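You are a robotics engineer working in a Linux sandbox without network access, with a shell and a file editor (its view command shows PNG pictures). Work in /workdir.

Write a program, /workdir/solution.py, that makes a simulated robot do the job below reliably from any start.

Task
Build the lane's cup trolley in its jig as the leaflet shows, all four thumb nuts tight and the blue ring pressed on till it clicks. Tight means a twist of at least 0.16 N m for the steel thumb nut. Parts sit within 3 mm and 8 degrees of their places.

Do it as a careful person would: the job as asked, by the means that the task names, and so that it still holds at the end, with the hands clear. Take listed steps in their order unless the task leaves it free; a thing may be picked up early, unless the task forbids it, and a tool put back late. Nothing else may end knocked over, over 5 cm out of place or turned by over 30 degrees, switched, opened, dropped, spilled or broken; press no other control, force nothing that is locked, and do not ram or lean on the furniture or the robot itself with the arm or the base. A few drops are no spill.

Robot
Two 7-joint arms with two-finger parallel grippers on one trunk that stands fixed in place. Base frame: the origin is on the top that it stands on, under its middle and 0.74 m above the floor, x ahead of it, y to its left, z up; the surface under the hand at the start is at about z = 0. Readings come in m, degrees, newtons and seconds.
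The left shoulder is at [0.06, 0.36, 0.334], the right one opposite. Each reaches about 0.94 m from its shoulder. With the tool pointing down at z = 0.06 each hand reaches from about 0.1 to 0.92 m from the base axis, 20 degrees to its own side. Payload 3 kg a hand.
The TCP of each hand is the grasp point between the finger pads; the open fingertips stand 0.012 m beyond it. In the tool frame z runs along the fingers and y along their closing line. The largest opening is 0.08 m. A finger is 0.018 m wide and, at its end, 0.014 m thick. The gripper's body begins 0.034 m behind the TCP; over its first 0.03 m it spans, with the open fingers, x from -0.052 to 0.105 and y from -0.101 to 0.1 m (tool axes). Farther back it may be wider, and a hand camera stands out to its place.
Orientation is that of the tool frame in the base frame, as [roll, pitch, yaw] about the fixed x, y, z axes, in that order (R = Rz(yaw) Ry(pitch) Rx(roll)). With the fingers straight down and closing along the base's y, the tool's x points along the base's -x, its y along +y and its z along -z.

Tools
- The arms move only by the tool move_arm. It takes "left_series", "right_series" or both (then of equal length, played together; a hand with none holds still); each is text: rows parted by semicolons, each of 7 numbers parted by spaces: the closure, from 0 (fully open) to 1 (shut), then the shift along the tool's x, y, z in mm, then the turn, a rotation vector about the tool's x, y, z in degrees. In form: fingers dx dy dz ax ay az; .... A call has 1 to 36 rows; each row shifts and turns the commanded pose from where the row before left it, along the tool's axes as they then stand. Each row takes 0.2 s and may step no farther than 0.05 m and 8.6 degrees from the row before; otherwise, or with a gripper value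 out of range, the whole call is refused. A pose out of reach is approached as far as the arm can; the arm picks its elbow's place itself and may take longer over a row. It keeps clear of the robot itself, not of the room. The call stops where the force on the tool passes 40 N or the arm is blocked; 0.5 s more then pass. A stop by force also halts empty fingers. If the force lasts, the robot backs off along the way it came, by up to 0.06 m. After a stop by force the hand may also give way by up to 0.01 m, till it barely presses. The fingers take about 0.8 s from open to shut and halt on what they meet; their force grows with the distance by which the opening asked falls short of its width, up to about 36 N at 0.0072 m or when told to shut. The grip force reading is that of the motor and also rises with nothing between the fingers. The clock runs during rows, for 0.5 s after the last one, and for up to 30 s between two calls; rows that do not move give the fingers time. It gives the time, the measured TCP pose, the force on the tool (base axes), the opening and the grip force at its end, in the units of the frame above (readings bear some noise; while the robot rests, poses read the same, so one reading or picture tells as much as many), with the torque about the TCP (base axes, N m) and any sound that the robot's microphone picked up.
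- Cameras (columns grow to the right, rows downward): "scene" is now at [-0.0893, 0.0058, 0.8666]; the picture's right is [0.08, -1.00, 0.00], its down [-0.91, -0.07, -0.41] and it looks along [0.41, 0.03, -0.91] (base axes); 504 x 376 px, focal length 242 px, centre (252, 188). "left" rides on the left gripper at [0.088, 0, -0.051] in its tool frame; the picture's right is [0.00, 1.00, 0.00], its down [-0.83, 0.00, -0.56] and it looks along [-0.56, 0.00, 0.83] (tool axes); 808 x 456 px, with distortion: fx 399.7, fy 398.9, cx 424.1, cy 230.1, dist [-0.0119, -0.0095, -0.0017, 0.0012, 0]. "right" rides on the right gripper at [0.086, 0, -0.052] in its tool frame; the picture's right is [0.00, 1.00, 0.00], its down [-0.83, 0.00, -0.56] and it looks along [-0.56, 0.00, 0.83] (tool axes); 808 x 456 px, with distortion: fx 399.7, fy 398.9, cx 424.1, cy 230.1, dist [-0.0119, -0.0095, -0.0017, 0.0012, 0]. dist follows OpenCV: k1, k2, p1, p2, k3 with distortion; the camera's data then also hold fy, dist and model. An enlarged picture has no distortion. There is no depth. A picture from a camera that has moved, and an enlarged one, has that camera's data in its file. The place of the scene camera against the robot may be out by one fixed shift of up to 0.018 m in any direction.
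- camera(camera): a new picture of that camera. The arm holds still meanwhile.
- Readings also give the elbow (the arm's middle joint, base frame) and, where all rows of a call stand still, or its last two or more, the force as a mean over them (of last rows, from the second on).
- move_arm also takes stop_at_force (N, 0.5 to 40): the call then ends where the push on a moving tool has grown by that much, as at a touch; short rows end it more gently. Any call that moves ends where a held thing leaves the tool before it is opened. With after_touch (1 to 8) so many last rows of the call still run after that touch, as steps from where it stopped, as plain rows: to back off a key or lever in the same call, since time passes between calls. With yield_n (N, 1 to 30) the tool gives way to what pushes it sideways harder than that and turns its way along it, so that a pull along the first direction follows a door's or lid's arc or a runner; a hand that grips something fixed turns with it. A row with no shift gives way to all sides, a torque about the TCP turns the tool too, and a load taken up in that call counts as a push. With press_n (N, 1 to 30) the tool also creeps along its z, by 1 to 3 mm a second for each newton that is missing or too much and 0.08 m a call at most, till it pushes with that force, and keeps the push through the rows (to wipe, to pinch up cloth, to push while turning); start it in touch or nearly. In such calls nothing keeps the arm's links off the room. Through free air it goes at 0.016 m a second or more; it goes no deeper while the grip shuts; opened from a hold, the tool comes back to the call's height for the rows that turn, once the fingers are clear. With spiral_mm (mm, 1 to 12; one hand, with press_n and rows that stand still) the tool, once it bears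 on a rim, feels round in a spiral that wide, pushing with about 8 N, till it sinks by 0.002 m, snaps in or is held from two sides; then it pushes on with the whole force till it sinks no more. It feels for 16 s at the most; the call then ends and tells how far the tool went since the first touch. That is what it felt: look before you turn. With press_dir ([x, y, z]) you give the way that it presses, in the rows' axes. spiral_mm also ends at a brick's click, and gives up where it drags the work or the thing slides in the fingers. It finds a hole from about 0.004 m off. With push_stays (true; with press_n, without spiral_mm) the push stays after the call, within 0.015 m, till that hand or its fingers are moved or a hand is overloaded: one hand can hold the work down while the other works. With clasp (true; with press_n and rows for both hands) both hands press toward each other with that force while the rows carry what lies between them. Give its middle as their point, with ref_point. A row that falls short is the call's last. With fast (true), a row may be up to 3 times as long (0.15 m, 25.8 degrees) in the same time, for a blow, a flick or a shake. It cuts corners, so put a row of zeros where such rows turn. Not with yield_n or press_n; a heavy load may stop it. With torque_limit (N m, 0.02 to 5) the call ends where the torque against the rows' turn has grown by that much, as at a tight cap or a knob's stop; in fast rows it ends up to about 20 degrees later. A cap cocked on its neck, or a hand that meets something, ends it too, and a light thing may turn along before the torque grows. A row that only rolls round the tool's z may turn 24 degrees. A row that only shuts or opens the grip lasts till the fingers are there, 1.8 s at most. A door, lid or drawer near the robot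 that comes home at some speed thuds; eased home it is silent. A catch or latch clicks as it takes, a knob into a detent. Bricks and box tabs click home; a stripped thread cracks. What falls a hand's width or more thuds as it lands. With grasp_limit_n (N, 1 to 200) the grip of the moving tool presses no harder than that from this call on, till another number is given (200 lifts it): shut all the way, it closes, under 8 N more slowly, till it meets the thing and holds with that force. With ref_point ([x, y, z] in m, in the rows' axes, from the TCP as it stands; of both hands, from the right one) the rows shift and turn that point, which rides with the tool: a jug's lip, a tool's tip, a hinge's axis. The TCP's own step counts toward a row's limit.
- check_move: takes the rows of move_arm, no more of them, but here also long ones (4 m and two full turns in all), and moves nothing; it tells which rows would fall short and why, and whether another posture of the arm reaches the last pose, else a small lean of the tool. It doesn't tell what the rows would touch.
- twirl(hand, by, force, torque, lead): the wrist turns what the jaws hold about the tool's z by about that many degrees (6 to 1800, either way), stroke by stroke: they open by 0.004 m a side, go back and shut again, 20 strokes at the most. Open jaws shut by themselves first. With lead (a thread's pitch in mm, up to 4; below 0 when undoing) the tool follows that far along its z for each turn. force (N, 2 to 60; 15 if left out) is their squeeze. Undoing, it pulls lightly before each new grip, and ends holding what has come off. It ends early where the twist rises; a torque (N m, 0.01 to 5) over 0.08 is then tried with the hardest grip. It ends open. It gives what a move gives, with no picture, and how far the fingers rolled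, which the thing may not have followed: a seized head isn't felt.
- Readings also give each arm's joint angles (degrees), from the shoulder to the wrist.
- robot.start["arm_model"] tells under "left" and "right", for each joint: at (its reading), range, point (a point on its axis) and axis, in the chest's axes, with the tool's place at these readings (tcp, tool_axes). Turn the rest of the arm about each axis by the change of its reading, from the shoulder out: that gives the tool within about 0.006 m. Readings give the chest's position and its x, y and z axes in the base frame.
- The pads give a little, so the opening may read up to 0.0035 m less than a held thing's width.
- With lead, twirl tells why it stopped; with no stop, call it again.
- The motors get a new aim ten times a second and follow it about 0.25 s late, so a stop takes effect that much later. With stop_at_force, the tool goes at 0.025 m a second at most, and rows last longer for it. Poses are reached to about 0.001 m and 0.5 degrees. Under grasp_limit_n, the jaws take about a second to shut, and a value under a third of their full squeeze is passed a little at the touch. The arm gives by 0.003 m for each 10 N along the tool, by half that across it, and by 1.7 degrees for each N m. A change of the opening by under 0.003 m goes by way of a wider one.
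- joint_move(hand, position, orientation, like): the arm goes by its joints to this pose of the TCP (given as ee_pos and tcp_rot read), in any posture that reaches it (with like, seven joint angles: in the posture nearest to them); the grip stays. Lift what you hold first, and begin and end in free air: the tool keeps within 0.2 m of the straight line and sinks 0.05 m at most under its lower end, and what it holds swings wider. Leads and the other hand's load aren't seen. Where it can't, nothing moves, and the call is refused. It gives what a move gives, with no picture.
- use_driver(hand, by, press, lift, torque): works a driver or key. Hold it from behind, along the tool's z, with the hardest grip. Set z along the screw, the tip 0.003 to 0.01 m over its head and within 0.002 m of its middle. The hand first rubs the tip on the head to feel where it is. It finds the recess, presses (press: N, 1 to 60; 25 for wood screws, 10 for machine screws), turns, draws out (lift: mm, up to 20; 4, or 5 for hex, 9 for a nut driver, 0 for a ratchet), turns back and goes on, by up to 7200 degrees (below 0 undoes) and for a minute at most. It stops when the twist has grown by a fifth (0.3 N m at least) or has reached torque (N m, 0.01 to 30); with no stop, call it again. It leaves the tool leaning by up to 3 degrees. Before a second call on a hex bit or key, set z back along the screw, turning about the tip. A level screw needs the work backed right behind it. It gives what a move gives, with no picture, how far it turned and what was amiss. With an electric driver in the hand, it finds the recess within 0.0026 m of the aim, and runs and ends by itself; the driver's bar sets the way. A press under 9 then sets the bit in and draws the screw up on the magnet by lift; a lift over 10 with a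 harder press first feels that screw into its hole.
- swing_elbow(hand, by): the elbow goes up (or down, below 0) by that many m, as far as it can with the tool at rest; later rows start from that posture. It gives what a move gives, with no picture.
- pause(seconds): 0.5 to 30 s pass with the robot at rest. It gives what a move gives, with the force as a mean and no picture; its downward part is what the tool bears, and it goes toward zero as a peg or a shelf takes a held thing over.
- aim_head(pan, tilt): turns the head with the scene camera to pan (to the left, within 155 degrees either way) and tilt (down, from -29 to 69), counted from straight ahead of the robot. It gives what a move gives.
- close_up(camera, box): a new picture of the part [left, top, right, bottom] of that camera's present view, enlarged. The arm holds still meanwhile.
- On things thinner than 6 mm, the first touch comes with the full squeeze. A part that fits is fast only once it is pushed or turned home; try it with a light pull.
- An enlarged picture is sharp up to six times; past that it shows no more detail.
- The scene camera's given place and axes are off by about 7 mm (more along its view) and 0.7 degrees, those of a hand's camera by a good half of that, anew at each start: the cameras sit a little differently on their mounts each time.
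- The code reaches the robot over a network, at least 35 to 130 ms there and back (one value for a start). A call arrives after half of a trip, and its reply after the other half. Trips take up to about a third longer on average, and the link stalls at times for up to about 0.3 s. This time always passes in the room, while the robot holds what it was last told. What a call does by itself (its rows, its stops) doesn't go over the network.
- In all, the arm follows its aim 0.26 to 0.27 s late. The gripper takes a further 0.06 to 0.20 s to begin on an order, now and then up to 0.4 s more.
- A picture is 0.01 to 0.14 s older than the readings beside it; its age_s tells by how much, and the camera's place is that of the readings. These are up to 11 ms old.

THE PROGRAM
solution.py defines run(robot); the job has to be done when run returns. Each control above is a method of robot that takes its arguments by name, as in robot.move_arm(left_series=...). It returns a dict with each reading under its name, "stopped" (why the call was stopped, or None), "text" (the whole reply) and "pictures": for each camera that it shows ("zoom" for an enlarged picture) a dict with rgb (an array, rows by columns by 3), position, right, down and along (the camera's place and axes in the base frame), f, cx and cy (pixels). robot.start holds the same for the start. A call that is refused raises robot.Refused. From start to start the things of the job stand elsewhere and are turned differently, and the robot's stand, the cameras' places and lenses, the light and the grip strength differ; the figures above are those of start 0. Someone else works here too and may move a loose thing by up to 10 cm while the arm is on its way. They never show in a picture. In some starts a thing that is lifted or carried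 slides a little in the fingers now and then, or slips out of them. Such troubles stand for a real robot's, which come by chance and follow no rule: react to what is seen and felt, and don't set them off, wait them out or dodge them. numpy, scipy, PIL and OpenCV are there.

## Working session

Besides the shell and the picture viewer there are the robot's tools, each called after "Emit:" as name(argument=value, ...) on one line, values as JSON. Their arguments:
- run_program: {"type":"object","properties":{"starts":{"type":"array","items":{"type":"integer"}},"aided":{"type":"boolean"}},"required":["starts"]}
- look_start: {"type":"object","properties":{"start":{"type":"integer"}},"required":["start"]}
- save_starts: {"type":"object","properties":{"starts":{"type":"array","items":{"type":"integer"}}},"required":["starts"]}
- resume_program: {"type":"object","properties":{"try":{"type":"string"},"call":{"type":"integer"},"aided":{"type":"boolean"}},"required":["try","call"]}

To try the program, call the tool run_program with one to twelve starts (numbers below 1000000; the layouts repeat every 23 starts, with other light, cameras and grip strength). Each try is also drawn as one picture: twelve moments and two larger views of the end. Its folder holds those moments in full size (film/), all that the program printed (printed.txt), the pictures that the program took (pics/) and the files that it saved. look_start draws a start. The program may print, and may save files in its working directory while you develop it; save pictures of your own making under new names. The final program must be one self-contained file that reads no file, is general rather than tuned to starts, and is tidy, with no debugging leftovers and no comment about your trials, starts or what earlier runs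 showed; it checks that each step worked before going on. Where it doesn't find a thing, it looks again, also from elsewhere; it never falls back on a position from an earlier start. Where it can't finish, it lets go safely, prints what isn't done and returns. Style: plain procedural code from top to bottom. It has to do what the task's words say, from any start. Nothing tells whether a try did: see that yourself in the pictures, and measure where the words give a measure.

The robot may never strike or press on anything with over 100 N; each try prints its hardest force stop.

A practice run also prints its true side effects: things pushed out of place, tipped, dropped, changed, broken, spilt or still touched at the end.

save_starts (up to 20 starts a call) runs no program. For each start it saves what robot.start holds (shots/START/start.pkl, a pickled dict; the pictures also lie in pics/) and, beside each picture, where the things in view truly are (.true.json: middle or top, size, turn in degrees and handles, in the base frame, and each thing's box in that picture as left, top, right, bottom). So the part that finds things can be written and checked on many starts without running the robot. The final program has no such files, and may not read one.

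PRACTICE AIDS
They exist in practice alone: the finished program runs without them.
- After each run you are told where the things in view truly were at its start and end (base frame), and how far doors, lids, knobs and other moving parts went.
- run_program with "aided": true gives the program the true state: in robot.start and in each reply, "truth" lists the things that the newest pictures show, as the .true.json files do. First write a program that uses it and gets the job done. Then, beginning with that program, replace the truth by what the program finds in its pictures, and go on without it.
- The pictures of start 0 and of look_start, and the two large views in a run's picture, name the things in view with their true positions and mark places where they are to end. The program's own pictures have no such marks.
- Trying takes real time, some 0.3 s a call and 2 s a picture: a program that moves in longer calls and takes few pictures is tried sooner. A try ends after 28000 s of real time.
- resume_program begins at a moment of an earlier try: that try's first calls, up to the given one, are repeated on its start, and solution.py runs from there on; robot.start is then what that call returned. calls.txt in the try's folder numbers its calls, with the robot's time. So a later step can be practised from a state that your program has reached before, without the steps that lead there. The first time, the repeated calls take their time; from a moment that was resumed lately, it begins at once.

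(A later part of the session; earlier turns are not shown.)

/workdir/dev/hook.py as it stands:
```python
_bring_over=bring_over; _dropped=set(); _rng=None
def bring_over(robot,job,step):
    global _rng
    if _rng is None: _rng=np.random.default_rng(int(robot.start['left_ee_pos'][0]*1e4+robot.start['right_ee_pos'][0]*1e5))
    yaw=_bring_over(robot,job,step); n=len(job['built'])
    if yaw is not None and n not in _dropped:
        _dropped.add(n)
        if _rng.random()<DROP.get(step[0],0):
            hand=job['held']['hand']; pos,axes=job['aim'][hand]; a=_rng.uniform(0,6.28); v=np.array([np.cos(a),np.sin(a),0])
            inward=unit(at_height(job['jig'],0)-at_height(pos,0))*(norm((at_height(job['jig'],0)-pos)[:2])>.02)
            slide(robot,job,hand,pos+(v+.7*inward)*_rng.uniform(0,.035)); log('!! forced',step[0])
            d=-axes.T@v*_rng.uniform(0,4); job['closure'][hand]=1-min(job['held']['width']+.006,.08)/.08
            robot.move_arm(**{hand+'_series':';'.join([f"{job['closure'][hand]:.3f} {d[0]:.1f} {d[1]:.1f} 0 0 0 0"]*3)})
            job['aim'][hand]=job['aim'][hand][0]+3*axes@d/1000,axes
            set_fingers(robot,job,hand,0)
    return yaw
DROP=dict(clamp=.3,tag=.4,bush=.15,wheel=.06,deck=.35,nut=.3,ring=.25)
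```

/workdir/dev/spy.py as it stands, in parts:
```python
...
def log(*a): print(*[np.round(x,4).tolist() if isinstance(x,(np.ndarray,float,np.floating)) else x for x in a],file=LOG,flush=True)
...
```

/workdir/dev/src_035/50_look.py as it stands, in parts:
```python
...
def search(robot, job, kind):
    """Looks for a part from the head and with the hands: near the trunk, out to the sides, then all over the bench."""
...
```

Emit:
run_program(starts=[49,50,51,52,53,54,55,56,57,58,59,60], aided=true)

```text
start 49: the program ran to its end; ended at 1497 s after 937 calls; force stops 0; side effects: none; picture: runs/035_start49/film.png
truly, at the start (base frame, m): brass bush middle [0.426, 0.25, 0.013], turned 74.0 degrees; guide wheel middle [0.518, 0.25, 0.007], turned -95.0 degrees; brass bush middle [0.315, 0.24, 0.013], turned 12.0 degrees; guide wheel middle [0.417, 0.341, 0.007], turned -124.0 degrees; guide wheel middle [0.47, 0.01, 0.007], turned 135.0 degrees; brass bush middle [0.45, 0.307, 0.013], turned -82.0 degrees; guide wheel middle [0.492, 0.082, 0.007], turned -46.0 degrees; belt clamp middle [0.619, 0.393, 0.008], turned -45.0 degrees; sensor tag middle [0.647, 0.177, 0.01], turned -37.0 degrees; trolley deck middle [0.313, -0.049, 0.017], turned -81.0 degrees; steel thumb nut middle [0.31, 0.179, 0.007], turned -109.0 degrees; steel thumb nut middle [0.271, 0.263, 0.007], turned 80.0 degrees; cup ring middle [0.139, -0.007, 0.011], turned -136.0 degrees; leaflet middle [0.579, -0.083, 0.133], turned -135.0 degrees; trolley chassis middle [0.368, 0.127, 0.034], turned -135.0 degrees
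truly, at the end (base frame, m): brass bush middle [0.349, 0.067, 0.029], turned 53.0 degrees; guide wheel middle [0.428, 0.147, 0.029], turned -93.0 degrees; brass bush middle [0.386, 0.188, 0.029], turned 14.0 degrees; guide wheel middle [0.35, 0.067, 0.029], turned 178.0 degrees; guide wheel middle [0.307, 0.107, 0.029], turned 121.0 degrees; brass bush middle [0.428, 0.147, 0.029], turned -95.0 degrees; guide wheel middle [0.387, 0.188, 0.029], turned -45.0 degrees; belt clamp middle [0.375, 0.12, 0.024], turned -135.0 degrees; sensor tag middle [0.35, 0.144, 0.026], turned -86.0 degrees; trolley deck middle [0.368, 0.127, 0.05], turned -134.0 degrees; steel thumb nut middle [0.428, 0.146, 0.06], turned -15.0 degrees; steel thumb nut middle [0.349, 0.067, 0.06], turned 76.0 degrees; steel thumb nut middle [0.386, 0.187, 0.06], turned -146.0 degrees; steel thumb nut middle [0.308, 0.108, 0.06], turned 40.0 degrees; cup ring middle [0.558, 0.192, 0.011], turned 60.0 degrees
FAILED 15 the ring won't go in
The trolley is built.

start 50: the program ran to its end; ended at 1225 s after 799 calls; force stops 0; side effects: none; picture: runs/035_start50/film.png
truly, at the start (base frame, m): guide wheel middle [0.519, 0.255, 0.007], turned 96.0 degrees; brass bush middle [0.458, 0.073, 0.013], turned 61.0 degrees; guide wheel middle [0.275, 0.397, 0.007], turned -4.0 degrees; brass bush middle [0.491, 0.046, 0.013], turned -148.0 degrees; guide wheel middle [0.578, 0.463, 0.007], turned -37.0 degrees; guide wheel middle [0.523, 0.111, 0.007], turned 85.0 degrees; belt clamp middle [0.56, 0.204, 0.008], turned -85.0 degrees; sensor tag middle [0.658, 0.251, 0.01], turned -89.0 degrees; trolley deck middle [0.178, 0.23, 0.008], turned -79.0 degrees; steel thumb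 nut middle [0.493, 0.162, 0.007], turned 148.0 degrees; steel thumb nut middle [0.104, -0.04, 0.007], turned 128.0 degrees; cup ring middle [0.15, 0.042, 0.011], turned 176.0 degrees; leaflet middle [0.572, -0.077, 0.133], turned -135.0 degrees; trolley chassis middle [0.368, 0.127, 0.034], turned -135.0 degrees
truly, at the end (base frame, m): guide wheel middle [0.349, 0.067, 0.029], turned 80.0 degrees; brass bush middle [0.428, 0.146, 0.029], turned 53.0 degrees; guide wheel middle [0.307, 0.109, 0.029], turned -34.0 degrees; brass bush middle [0.349, 0.067, 0.029], turned -175.0 degrees; guide wheel middle [0.388, 0.188, 0.029], turned -111.0 degrees; guide wheel middle [0.428, 0.146, 0.029], turned 129.0 degrees; belt clamp middle [0.374, 0.121, 0.024], turned -135.0 degrees; sensor tag middle [0.35, 0.145, 0.026], turned -59.0 degrees; trolley deck middle [0.368, 0.128, 0.05], turned -135.0 degrees; steel thumb nut middle [0.433, 0.145, 0.074], turned 148.0 degrees; steel thumb nut middle [0.387, 0.188, 0.06], turned -53.0 degrees; steel thumb nut middle [0.428, 0.147, 0.06], turned 41.0 degrees; steel thumb nut middle [0.348, 0.067, 0.06], turned 112.0 degrees; cup ring middle [0.368, 0.128, 0.058], turned -154.0 degrees
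FAILED 14 no nut is to be seen
The trolley is built.

start 51: the program ran to its end; ended at 1210 s after 845 calls; force stops 0; side effects: none; picture: runs/035_start51/film.png
truly, at the start (base frame, m): guide wheel middle [0.157, 0.216, 0.007], turned 171.0 degrees; guide wheel middle [0.267, 0.179, 0.007], turned -158.0 degrees; guide wheel middle [0.2, 0.034, 0.007], turned 91.0 degrees; brass bush middle [0.462, -0.263, 0.013], turned 75.0 degrees; guide wheel middle [0.3, -0.176, 0.007], turned -8.0 degrees; belt clamp middle [0.246, -0.217, 0.008], turned 135.0 degrees; trolley deck middle [0.584, -0.26, 0.018], turned 135.0 degrees; steel thumb nut middle [0.476, -0.047, 0.007], turned -80.0 degrees; steel thumb nut middle [0.515, -0.119, 0.007], turned -45.0 degrees; steel thumb nut middle [0.515, -0.292, 0.007], turned 94.0 degrees; cup ring middle [0.451, -0.437, 0.011], turned -79.0 degrees; leaflet middle [0.606, 0.038, 0.133], turned -43.0 degrees; trolley chassis middle [0.368, -0.127, 0.034], turned -45.0 degrees
truly, at the end (base frame, m): guide wheel middle [0.309, -0.108, 0.029], turned 109.0 degrees; guide wheel middle [0.429, -0.146, 0.029], turned 157.0 degrees; guide wheel middle [0.349, -0.066, 0.029], turned -18.0 degrees; brass bush middle [0.308, -0.108, 0.029], turned 101.0 degrees; guide wheel middle [0.387, -0.188, 0.029], turned 22.0 degrees; trolley deck middle [0.369, -0.127, 0.05], turned 135.0 degrees; steel thumb nut middle [0.387, -0.187, 0.06], turned 80.0 degrees; steel thumb nut middle [0.308, -0.108, 0.06], turned -18.0 degrees; steel thumb nut middle [0.349, -0.067, 0.06], turned -43.0 degrees; steel thumb nut middle [0.428, -0.146, 0.06], turned 172.0 degrees; cup ring middle [0.369, -0.127, 0.058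], turned -18.0 degrees
The trolley is built.

start 52: the program ran to its end; ended at 2063 s after 1246 calls; force stops 1, the hardest at 40 N; side effects: none; picture: runs/035_start52/film.png
truly, at the start (base frame, m): guide wheel middle [0.477, 0.031, 0.007], turned -138.0 degrees; brass bush middle [0.632, 0.47, 0.013], turned 137.0 degrees; guide wheel middle [0.406, 0.334, 0.007], turned 120.0 degrees; brass bush middle [0.586, 0.266, 0.013], turned 97.0 degrees; guide wheel middle [0.43, 0.067, 0.007], turned -103.0 degrees; guide wheel middle [0.687, 0.21, 0.007], turned -10.0 degrees; belt clamp middle [0.516, 0.077, 0.008], turned 21.0 degrees; trolley deck middle [0.317, -0.091, 0.018], turned 57.0 degrees; cup ring middle [0.175, 0.016, 0.011], turned 131.0 degrees; leaflet middle [0.565, -0.086, 0.133], turned -134.0 degrees; trolley chassis middle [0.368, 0.127, 0.034], turned -135.0 degrees
truly, at the end (base frame, m): brass bush middle [0.311, 0.111, 0.03], turned -96.0 degrees; guide wheel middle [0.432, 0.149, 0.035], turned 92.0 degrees; brass bush middle [0.39, 0.191, 0.035], turned 81.0 degrees; guide wheel middle [0.352, 0.069, 0.03], turned -134.0 degrees; brass bush middle [0.431, 0.149, 0.035], turned 41.0 degrees; guide wheel middle [0.31, 0.11, 0.03], turned -24.0 degrees; belt clamp middle [0.378, 0.123, 0.028], turned 45.0 degrees; trolley deck middle [0.369, 0.129, 0.053], turned 45.0 degrees; steel thumb nut middle [0.419, 0.135, 0.06], turned 126.0 degrees; steel thumb nut middle [0.338, 0.06, 0.054], turned -142.0 degrees; steel thumb nut middle [0.302, 0.101, 0.057], turned -49.0 degrees; steel thumb nut middle [0.375, 0.173, 0.059], turned -160.0 degrees; cup ring middle [0.369, 0.129, 0.062], turned 173.0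 degrees
The trolley is built.

start 53: the program ran to its end; ended at 1269 s after 868 calls; force stops 0; side effects: none; picture: runs/035_start53/film.png
truly, at the start (base frame, m): guide wheel middle [0.504, 0.149, 0.007], turned -120.0 degrees; brass bush middle [0.422, 0.366, 0.013], turned -40.0 degrees; guide wheel middle [0.345, 0.304, 0.007], turned -165.0 degrees; guide wheel middle [0.561, 0.209, 0.007], turned -180.0 degrees; brass bush middle [0.486, 0.368, 0.013], turned -49.0 degrees; guide wheel middle [0.629, 0.296, 0.007], turned -13.0 degrees; belt clamp middle [0.439, 0.284, 0.008], turned -102.0 degrees; sensor tag middle [0.525, 0.066, 0.01], turned -159.0 degrees; trolley deck middle [0.251, -0.028, 0.016], turned -156.0 degrees; steel thumb nut middle [0.451, 0.052, 0.007], turned -114.0 degrees; cup ring middle [0.108, -0.079, 0.011], turned -135.0 degrees; leaflet middle [0.572, -0.077, 0.133], turned -135.0 degrees; trolley chassis middle [0.368, 0.127, 0.034], turned -135.0 degrees
truly, at the end (base frame, m): guide wheel middle [0.387, 0.187, 0.029], turned -135.0 degrees; brass bush middle [0.387, 0.187, 0.029], turned -69.0 degrees; guide wheel middle [0.428, 0.146, 0.029], turned -164.0 degrees; guide wheel middle [0.349, 0.066, 0.029], turned 104.0 degrees; brass bush middle [0.307, 0.107, 0.029], turned -95.0 degrees; guide wheel middle [0.307, 0.108, 0.029], turned -87.0 degrees; belt clamp middle [0.374, 0.12, 0.024], turned -134.0 degrees; sensor tag middle [0.351, 0.144, 0.026], turned -159.0 degrees; trolley deck middle [0.367, 0.127, 0.05], turned -135.0 degrees; steel thumb nut middle [0.349, 0.067, 0.06], turned 151.0 degrees; steel thumb nut middle [0.428, 0.146, 0.06], turned 146.0 degrees; steel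 thumb nut middle [0.386, 0.187, 0.06], turned -25.0 degrees; steel thumb nut middle [0.308, 0.108, 0.06], turned 111.0 degrees; cup ring middle [0.367, 0.127, 0.058], turned -60.0 degrees
The trolley is built.

start 54: the program ran to its end; ended at 1118 s after 782 calls; force stops 0; side effects: none; picture: runs/035_start54/film.png
truly, at the start (base frame, m): guide wheel middle [0.45, 0.264, 0.007], turned 48.0 degrees; guide wheel middle [0.569, 0.286, 0.007], turned -138.0 degrees; brass bush middle [0.5, 0.25, 0.013], turned 130.0 degrees; guide wheel middle [0.5, 0.085, 0.007], turned 83.0 degrees; brass bush middle [0.53, 0.213, 0.013], turned -160.0 degrees; guide wheel middle [0.329, 0.275, 0.007], turned 13.0 degrees; belt clamp middle [0.585, 0.399, 0.008], turned 47.0 degrees; sensor tag middle [0.647, 0.203, 0.01], turned -40.0 degrees; trolley deck middle [0.185, -0.072, 0.014], turned -15.0 degrees; steel thumb nut middle [0.445, 0.002, 0.007], turned -64.0 degrees; steel thumb nut middle [0.128, 0.179, 0.007], turned 80.0 degrees; cup ring middle [0.186, 0.123, 0.011], turned 71.0 degrees; leaflet middle [0.598, -0.038, 0.133], turned -136.0 degrees; trolley chassis middle [0.368, 0.127, 0.034], turned -135.0 degrees
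truly, at the end (base frame, m): guide wheel middle [0.387, 0.189, 0.029], turned 34.0 degrees; guide wheel middle [0.349, 0.067, 0.029], turned 162.0 degrees; brass bush middle [0.349, 0.067, 0.029], turned 99.0 degrees; guide wheel middle [0.429, 0.148, 0.029], turned 123.0 degrees; brass bush middle [0.428, 0.147, 0.029], turned -158.0 degrees; guide wheel middle [0.308, 0.108, 0.029], turned -2.0 degrees; belt clamp middle [0.375, 0.121, 0.024], turned 45.0 degrees; sensor tag middle [0.351, 0.145, 0.026], turned -61.0 degrees; trolley deck middle [0.369, 0.128, 0.05], turned 45.0 degrees; steel thumb nut middle [0.428, 0.147, 0.06], turned 162.0 degrees; steel thumb nut middle [0.387, 0.188, 0.06], turned 21.0 degrees; steel thumb nut middle [0.349, 0.068, 0.06], turned 12.0 degrees; steel thumb nut middle [0.308, 0.109, 0.06], turned -140.0 degrees; cup ring middle [0.369, 0.128, 0.058], turned 56.0 degrees
The trolley is built.

start 55: the program ran to its end; ended at 2963 s after 2199 calls; force stops 0; side effects: none; picture: runs/035_start55/film.png
truly, at the start (base frame, m): brass bush middle [0.602, 0.252, 0.013], turned -25.0 degrees; guide wheel middle [0.522, 0.08, 0.007], turned -29.0 degrees; guide wheel middle [0.567, 0.203, 0.007], turned -62.0 degrees; brass bush middle [0.465, 0.252, 0.013], turned -88.0 degrees; guide wheel middle [0.664, 0.403, 0.007], turned -158.0 degrees; brass bush middle [0.554, 0.336, 0.013], turned -62.0 degrees; guide wheel middle [0.552, 0.405, 0.007], turned -2.0 degrees; belt clamp middle [0.319, 0.387, 0.008], turned -118.0 degrees; sensor tag middle [0.414, 0.27, 0.01], turned -165.0 degrees; trolley deck middle [0.256, -0.074, 0.018], turned -134.0 degrees; steel thumb nut middle [0.493, 0.037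, 0.007], turned -30.0 degrees; steel thumb nut middle [0.407, 0.016, 0.007], turned -138.0 degrees; cup ring middle [0.161, 0.152, 0.011], turned -48.0 degrees; leaflet middle [0.58, -0.073, 0.133], turned -137.0 degrees; trolley chassis middle [0.368, 0.127, 0.034], turned -135.0 degrees
truly, at the end (base frame, m): brass bush middle [0.428, 0.146, 0.029], turned -56.0 degrees; guide wheel middle [0.388, 0.188, 0.029], turned -14.0 degrees; guide wheel middle [0.349, 0.067, 0.029], turned -92.0 degrees; brass bush middle [0.349, 0.067, 0.029], turned -112.0 degrees; guide wheel middle [0.308, 0.109, 0.029], turned 138.0 degrees; brass bush middle [0.308, 0.109, 0.029], turned -97.0 degrees; guide wheel middle [0.429, 0.146, 0.029], turned -31.0 degrees; sensor tag middle [0.557, 0.314, 0.007], turned -125.0 degrees; trolley deck middle [0.368, 0.127, 0.05], turned -135.0 degrees; steel thumb nut middle [0.308, 0.109, 0.06], turned 54.0 degrees; steel thumb nut middle [0.387, 0.187, 0.06], turned 130.0 degrees; steel thumb nut middle [0.428, 0.146, 0.06], turned -126.0 degrees; steel thumb nut middle [0.348, 0.067, 0.06], turned 5.0 degrees; cup ring middle [0.368, 0.127, 0.058], turned -78.0 degrees
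FAILED 1 the tag can't be picked up
The trolley is built.

start 56: the program ran to its end; ended at 1314 s after 870 calls; force stops 0; side effects: none; picture: runs/035_start56/film.png
truly, at the start (base frame, m): brass bush middle [0.386, 0.357, 0.013], turned 92.0 degrees; guide wheel middle [0.318, 0.342, 0.007], turned 63.0 degrees; brass bush middle [0.481, 0.375, 0.013], turned 94.0 degrees; guide wheel middle [0.601, 0.344, 0.007], turned -10.0 degrees; brass bush middle [0.528, 0.139, 0.013], turned 139.0 degrees; guide wheel middle [0.353, 0.271, 0.007], turned 179.0 degrees; guide wheel middle [0.523, 0.224, 0.007], turned 176.0 degrees; belt clamp middle [0.483, 0.318, 0.008], turned -48.0 degrees; sensor tag middle [0.495, 0.113, 0.01], turned 15.0 degrees; trolley deck middle [0.23, -0.107, 0.016], turned 45.0 degrees; steel thumb nut middle [0.041, 0.102, 0.007], turned -136.0 degrees; steel thumb nut middle [0.255, 0.296, 0.007], turned -64.0 degrees; cup ring middle [0.183, 0.182, 0.011], turned 26.0 degrees; leaflet middle [0.572, -0.077, 0.133], turned -135.0 degrees; trolley chassis middle [0.368, 0.127, 0.034], turned -135.0 degrees
truly, at the end (base frame, m): brass bush middle [0.348, 0.068, 0.029], turned 37.0 degrees; guide wheel middle [0.306, 0.109, 0.029], turned 62.0 degrees; brass bush middle [0.428, 0.147, 0.029], turned 56.0 degrees; guide wheel middle [0.347, 0.068, 0.029], turned -70.0 degrees; brass bush middle [0.386, 0.188, 0.029], turned 138.0 degrees; guide wheel middle [0.428, 0.147, 0.029], turned 103.0 degrees; belt clamp middle [0.374, 0.12, 0.024], turned -135.0 degrees; sensor tag middle [0.35, 0.144, 0.026], turned -149.0 degrees; trolley deck middle [0.367, 0.127, 0.05], turned 44.0 degrees; steel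 thumb nut middle [0.348, 0.067, 0.06], turned 12.0 degrees; steel thumb nut middle [0.427, 0.146, 0.06], turned 57.0 degrees; steel thumb nut middle [0.307, 0.109, 0.06], turned -106.0 degrees; steel thumb nut middle [0.386, 0.187, 0.06], turned -130.0 degrees; cup ring middle [0.367, 0.127, 0.058], turned 12.0 degrees
The trolley is built.

start 57: the program ran to its end; ended at 1079 s after 735 calls; force stops 0; side effects: none; picture: runs/035_start57/film.png
truly, at the start (base frame, m): brass bush middle [0.462, 0.042, 0.013], turned 36.0 degrees; guide wheel middle [0.396, 0.015, 0.007], turned 114.0 degrees; brass bush middle [0.484, 0.104, 0.013], turned -97.0 degrees; guide wheel middle [0.383, 0.467, 0.007], turned 162.0 degrees; brass bush middle [0.477, 0.276, 0.013], turned -76.0 degrees; guide wheel middle [0.651, 0.238, 0.007], turned -92.0 degrees; brass bush middle [0.501, 0.216, 0.013], turned 152.0 degrees; guide wheel middle [0.238, 0.242, 0.007], turned 112.0 degrees; belt clamp middle [0.59, 0.181, 0.008], turned 118.0 degrees; sensor tag middle [0.442, 0.093, 0.01], turned 52.0 degrees; trolley deck middle [0.27, -0.007, 0.016], turned -49.0 degrees; steel thumb nut middle [0.4, -0.052, 0.007], turned -53.0 degrees; cup ring middle [0.143, -0.054, 0.011], turned -166.0 degrees; leaflet middle [0.565, -0.088, 0.133], turned -135.0 degrees; trolley chassis middle [0.368, 0.127, 0.034], turned -135.0 degrees
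truly, at the end (base frame, m): guide wheel middle [0.428, 0.146, 0.029], turned 149.0 degrees; guide wheel middle [0.387, 0.188, 0.029], turned 116.0 degrees; brass bush middle [0.428, 0.146, 0.029], turned -81.0 degrees; guide wheel middle [0.309, 0.108, 0.029], turned -121.0 degrees; brass bush middle [0.349, 0.068, 0.029], turned 95.0 degrees; guide wheel middle [0.35, 0.068, 0.029], turned 97.0 degrees; belt clamp middle [0.375, 0.12, 0.024], turned 45.0 degrees; trolley deck middle [0.368, 0.129, 0.05], turned 45.0 degrees; steel thumb nut middle [0.428, 0.147, 0.06], turned -161.0 degrees; steel thumb nut middle [0.308, 0.108, 0.06], turned -69.0 degrees; steel thumb nut middle [0.349, 0.067, 0.06], turned 17.0 degrees; steel thumb nut middle [0.387, 0.188, 0.06], turned 95.0 degrees; cup ring middle [0.368, 0.129, 0.058], turned -106.0 degrees
The trolley is built.

start 58: the program ran to its end; ended at 1019 s after 688 calls; force stops 0; side effects: none; picture: runs/035_start58/film.png
truly, at the start (base frame, m): brass bush middle [0.552, 0.448, 0.013], turned 12.0 degrees; guide wheel middle [0.46, 0.053, 0.007], turned 15.0 degrees; guide wheel middle [0.629, 0.214, 0.007], turned -4.0 degrees; guide wheel middle [0.516, 0.185, 0.007], turned -27.0 degrees; brass bush middle [0.563, 0.326, 0.013], turned -12.0 degrees; guide wheel middle [0.677, 0.252, 0.007], turned 46.0 degrees; belt clamp middle [0.533, 0.256, 0.008], turned 129.0 degrees; sensor tag middle [0.602, 0.352, 0.01], turned -48.0 degrees; trolley deck middle [0.279, -0.112, 0.018], turned -126.0 degrees; steel thumb nut middle [0.176, 0.056, 0.007], turned 34.0 degrees; steel thumb nut middle [0.515, 0.09, 0.007], turned -83.0 degrees; steel thumb nut middle [0.288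, 0.155, 0.007], turned -76.0 degrees; cup ring middle [0.225, 0.014, 0.011], turned -124.0 degrees; leaflet middle [0.569, -0.071, 0.133], turned -133.0 degrees; trolley chassis middle [0.368, 0.127, 0.034], turned -135.0 degrees
truly, at the end (base frame, m): brass bush middle [0.349, 0.067, 0.029], turned -22.0 degrees; guide wheel middle [0.428, 0.147, 0.029], turned 60.0 degrees; guide wheel middle [0.388, 0.188, 0.029], turned -34.0 degrees; guide wheel middle [0.349, 0.067, 0.029], turned -58.0 degrees; brass bush middle [0.428, 0.147, 0.029], turned -27.0 degrees; guide wheel middle [0.307, 0.108, 0.029], turned 16.0 degrees; belt clamp middle [0.374, 0.121, 0.024], turned 45.0 degrees; sensor tag middle [0.351, 0.145, 0.026], turned -139.0 degrees; trolley deck middle [0.368, 0.128, 0.05], turned -135.0 degrees; steel thumb nut middle [0.349, 0.068, 0.06], turned 113.0 degrees; steel thumb nut middle [0.428, 0.147, 0.06], turned -79.0 degrees; steel thumb nut middle [0.308, 0.109, 0.06], turned 4.0 degrees; steel thumb nut middle [0.387, 0.188, 0.06], turned 22.0 degrees; cup ring middle [0.368, 0.128, 0.058], turned -95.0 degrees
The trolley is built.

start 59: the program ran to its end; ended at 1431 s after 927 calls; force stops 0; side effects: none; picture: runs/035_start59/film.png
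truly, at the start (base frame, m): guide wheel middle [0.36, 0.282, 0.007], turned 141.0 degrees; brass bush middle [0.503, 0.21, 0.013], turned -45.0 degrees; guide wheel middle [0.395, 0.333, 0.007], turned -40.0 degrees; brass bush middle [0.49, 0.272, 0.013], turned 164.0 degrees; guide wheel middle [0.695, 0.16, 0.007], turned -169.0 degrees; brass bush middle [0.666, 0.291, 0.013], turned 153.0 degrees; guide wheel middle [0.58, 0.355, 0.007], turned 53.0 degrees; belt clamp middle [0.585, 0.281, 0.008], turned -44.0 degrees; trolley deck middle [0.487, 0.053, 0.008], turned 50.0 degrees; cup ring middle [0.199, 0.054, 0.011], turned 136.0 degrees; leaflet middle [0.568, -0.091, 0.133], turned -135.0 degrees; trolley chassis middle [0.368, 0.127, 0.034], turned -135.0 degrees
truly, at the end (base frame, m): guide wheel middle [0.428, 0.148, 0.029], turned 95.0 degrees; brass bush middle [0.428, 0.147, 0.029], turned -52.0 degrees; guide wheel middle [0.348, 0.069, 0.029], turned -144.0 degrees; brass bush middle [0.348, 0.068, 0.029], turned 124.0 degrees; guide wheel middle [0.308, 0.108, 0.029], turned 176.0 degrees; brass bush middle [0.387, 0.188, 0.029], turned 137.0 degrees; guide wheel middle [0.387, 0.189, 0.029], turned 38.0 degrees; belt clamp middle [0.375, 0.121, 0.024], turned -135.0 degrees; trolley deck middle [0.368, 0.128, 0.05], turned 45.0 degrees; steel thumb nut middle [0.387, 0.188, 0.06], turned -51.0 degrees; steel thumb nut middle [0.349, 0.068, 0.06], turned 28.0 degrees; steel thumb nut middle [0.427, 0.147, 0.06], turned -67.0 degrees; steel thumb nut middle [0.308, 0.109, 0.06], turned -76.0 degrees; cup ring middle [0.368, 0.128, 0.058], turned 180.0 degrees
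The trolley is built.

start 60: the program ran to its end; ended at 1100 s after 776 calls; force stops 0; side effects: none; picture: runs/035_start60/film.png
truly, at the start (base frame, m): guide wheel middle [0.181, 0.179, 0.007], turned -2.0 degrees; guide wheel middle [0.503, 0.216, 0.007], turned -139.0 degrees; guide wheel middle [0.267, 0.215, 0.007], turned -84.0 degrees; brass bush middle [0.578, 0.319, 0.013], turned -158.0 degrees; guide wheel middle [0.52, 0.105, 0.007], turned 129.0 degrees; belt clamp middle [0.663, 0.402, 0.008], turned -56.0 degrees; sensor tag middle [0.549, 0.283, 0.01], turned 91.0 degrees; trolley deck middle [0.288, -0.085, 0.018], turned 34.0 degrees; cup ring middle [0.067, -0.112, 0.011], turned 171.0 degrees; leaflet middle [0.572, -0.077, 0.133], turned -135.0 degrees; trolley chassis middle [0.368, 0.127, 0.034], turned -135.0 degrees
truly, at the end (base frame, m): guide wheel middle [0.307, 0.109, 0.029], turned -17.0 degrees; guide wheel middle [0.349, 0.068, 0.029], turned -154.0 degrees; brass bush middle [0.428, 0.147, 0.029], turned -171.0 degrees; guide wheel middle [0.429, 0.147, 0.029], turned 175.0 degrees; belt clamp middle [0.375, 0.121, 0.024], turned -135.0 degrees; sensor tag middle [0.351, 0.145, 0.026], turned 15.0 degrees; trolley deck middle [0.368, 0.128, 0.05], turned 45.0 degrees; steel thumb nut middle [0.428, 0.147, 0.06], turned 67.0 degrees; steel thumb nut middle [0.387, 0.188, 0.06], turned 149.0 degrees; steel thumb nut middle [0.308, 0.109, 0.06], turned 67.0 degrees; steel thumb nut middle [0.349, 0.068, 0.06], turned 125.0 degrees; cup ring middle [0.368, 0.128, 0.058], turned -83.0 degrees
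The trolley is built.
```

```bash
cd /workdir; cat > dev/ev2.py <<'E'
import sys,glob,re
for d in sorted(glob.glob('/workdir/runs/'+sys.argv[1]+'_start*')):
    out=[];n=0;kind=''
    for l in open(d+'/log.txt'):
        m=re.match(r'  #(\d+) ',l)
        if m:
            n=m.group(1)
            if 'the hardest' in l or re.search(r'stopped.*passed|blocked',l): out.append(n+':STOP')
        if l.startswith('== hover'): kind=l.split()[2]
        e=None
        if l.startswith('!! forced'): e='|'+kind.upper()+('>' if not l.strip().endswith('0.01]') else '')
        elif l.startswith('!! dropped'): e=None if out and '|' in out[-1] else 'DROP'
        elif l.startswith('!! miss'): e='m' if 'None' in l else None
        elif l.startswith('!! grip'): e='gf'
        elif l.startswith('!!'): e=l[3:].strip().replace(' ','_')
        elif l.startswith('== put'): e='put'
        if e: out.append((n+':' if e[0]=='|' or len(e)>3 else '')+e)
    print(d.split('/')[-1],' '.join(out))
E
python3 dev/ev2.py 035
```

```text
035_start49 gf m 86:|TAG 200:|BUSH put 370:|DECK> 416:|NUT m 485:|NUT> m 555:|NUT 618:|NUT> put put put put put put put put put put put put put 910:FAILED_the_ring_won't_go_in
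035_start50 48:|CLAMP 115:|BUSH> 351:|DECK> 396:|NUT 453:|NUT 506:|NUT> m put m 707:FAILED_no_nut_is_to_be_seen 728:|RING
035_start51 53:|CLAMP 120:|TAG 190:|BUSH> 324:|BUSH 396:|WHEEL> 537:|DECK 582:|NUT m 645:|NUT 704:|NUT 758:|NUT
035_start52 70:|TAG> 122:|BUSH> 180:|BUSH> 267:|BUSH 325:|BUSH put 413:DROP 553:|DECK 596:|NUT 637:not_in put 669:not_in put 720:DROP m m 762:|NUT m m 806:DROP m put put 917:|NUT> m put put 1035:|NUT> m put 1124:|RING 1211:STOP 1212:STOP 1213:STOP 1216:STOP 1217:STOP 1218:STOP
035_start53 47:|CLAMP 100:|TAG 155:|BUSH 213:|BUSH 275:|BUSH> 385:|WHEEL> 478:|WHEEL 529:|DECK 576:|NUT 632:|NUT 688:|NUT 746:|NUT> 801:|RING>
035_start54 gf m 84:|TAG 176:|BUSH> 292:|WHEEL 374:|DECK 417:|NUT> 480:|NUT put 561:|NUT> 625:|NUT put 713:|RING
035_start55 77:|TAG m m m m m m m m m m m m 1414:FAILED_the_tag_can't_be_picked_up 1533:not_in put 1586:|WHEEL 1671:|WHEEL> 1723:|DECK 1769:|NUT> 1833:|NUT 1895:|NUT 1952:|NUT 2004:|RING
035_start56 47:|CLAMP 97:|TAG> put 177:|BUSH 309:|WHEEL> 475:|NUT 536:|NUT> 604:|NUT put 708:|NUT put 792:|RING>
035_start57 50:|CLAMP 98:|TAG> put put 325:|WHEEL 426:|NUT 480:|NUT> 544:|NUT> 608:|NUT> 665:|RING
035_start58 47:|CLAMP 96:|TAG 163:|BUSH> 255:|BUSH 411:|NUT 469:|NUT 522:|NUT> 581:|NUT 629:|RING>
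035_start59 48:|CLAMP 101:|TAG 151:|BUSH 210:|BUSH 270:|BUSH> 330:|BUSH 464:|DECK 508:|NUT> 576:|NUT> put 665:|NUT put 756:|NUT> put put 855:|RING>
035_start60 47:|CLAMP 167:|BUSH 271:|WHEEL 385:|DECK> 431:|NUT> m 495:|NUT> m 569:|NUT> put 653:|NUT 704:|RING
```

```bash
cd /workdir; ls; wc -l src/*; cat build.sh
```

```text
__pycache__
build.sh
dev
log.txt
pics
runs
shots
solution.py
src
start0
   95 src/10_head.py
  224 src/20_kin.py
  192 src/30_move.py
  241 src/40_see.py
  319 src/45_parts.py
  157 src/50_look.py
  251 src/55_take.py
  204 src/60_work.py
   20 src/70_run.py
 1703 total
#!/bin/sh
# build.sh dev [LAST] | drop [LAST] | slip [LAST] | final
cd /workdir
if [ "$1" = final ]; then cat src/[1-7]*.py | grep -v '# dev$' | sed 's/STEPS\[:LAST\]/STEPS/' > solution.py
else cat src/[1-6]*.py dev/spy.py $([ "$1" = drop ] && echo dev/hook.py) $([ "$1" = slip ] && echo dev/hook2.py) src/7*.py | sed "s/^LAST=99/LAST=${2:-99}/" > solution.py; fi
python3 -m py_compile solution.py; wc -l solution.py
```

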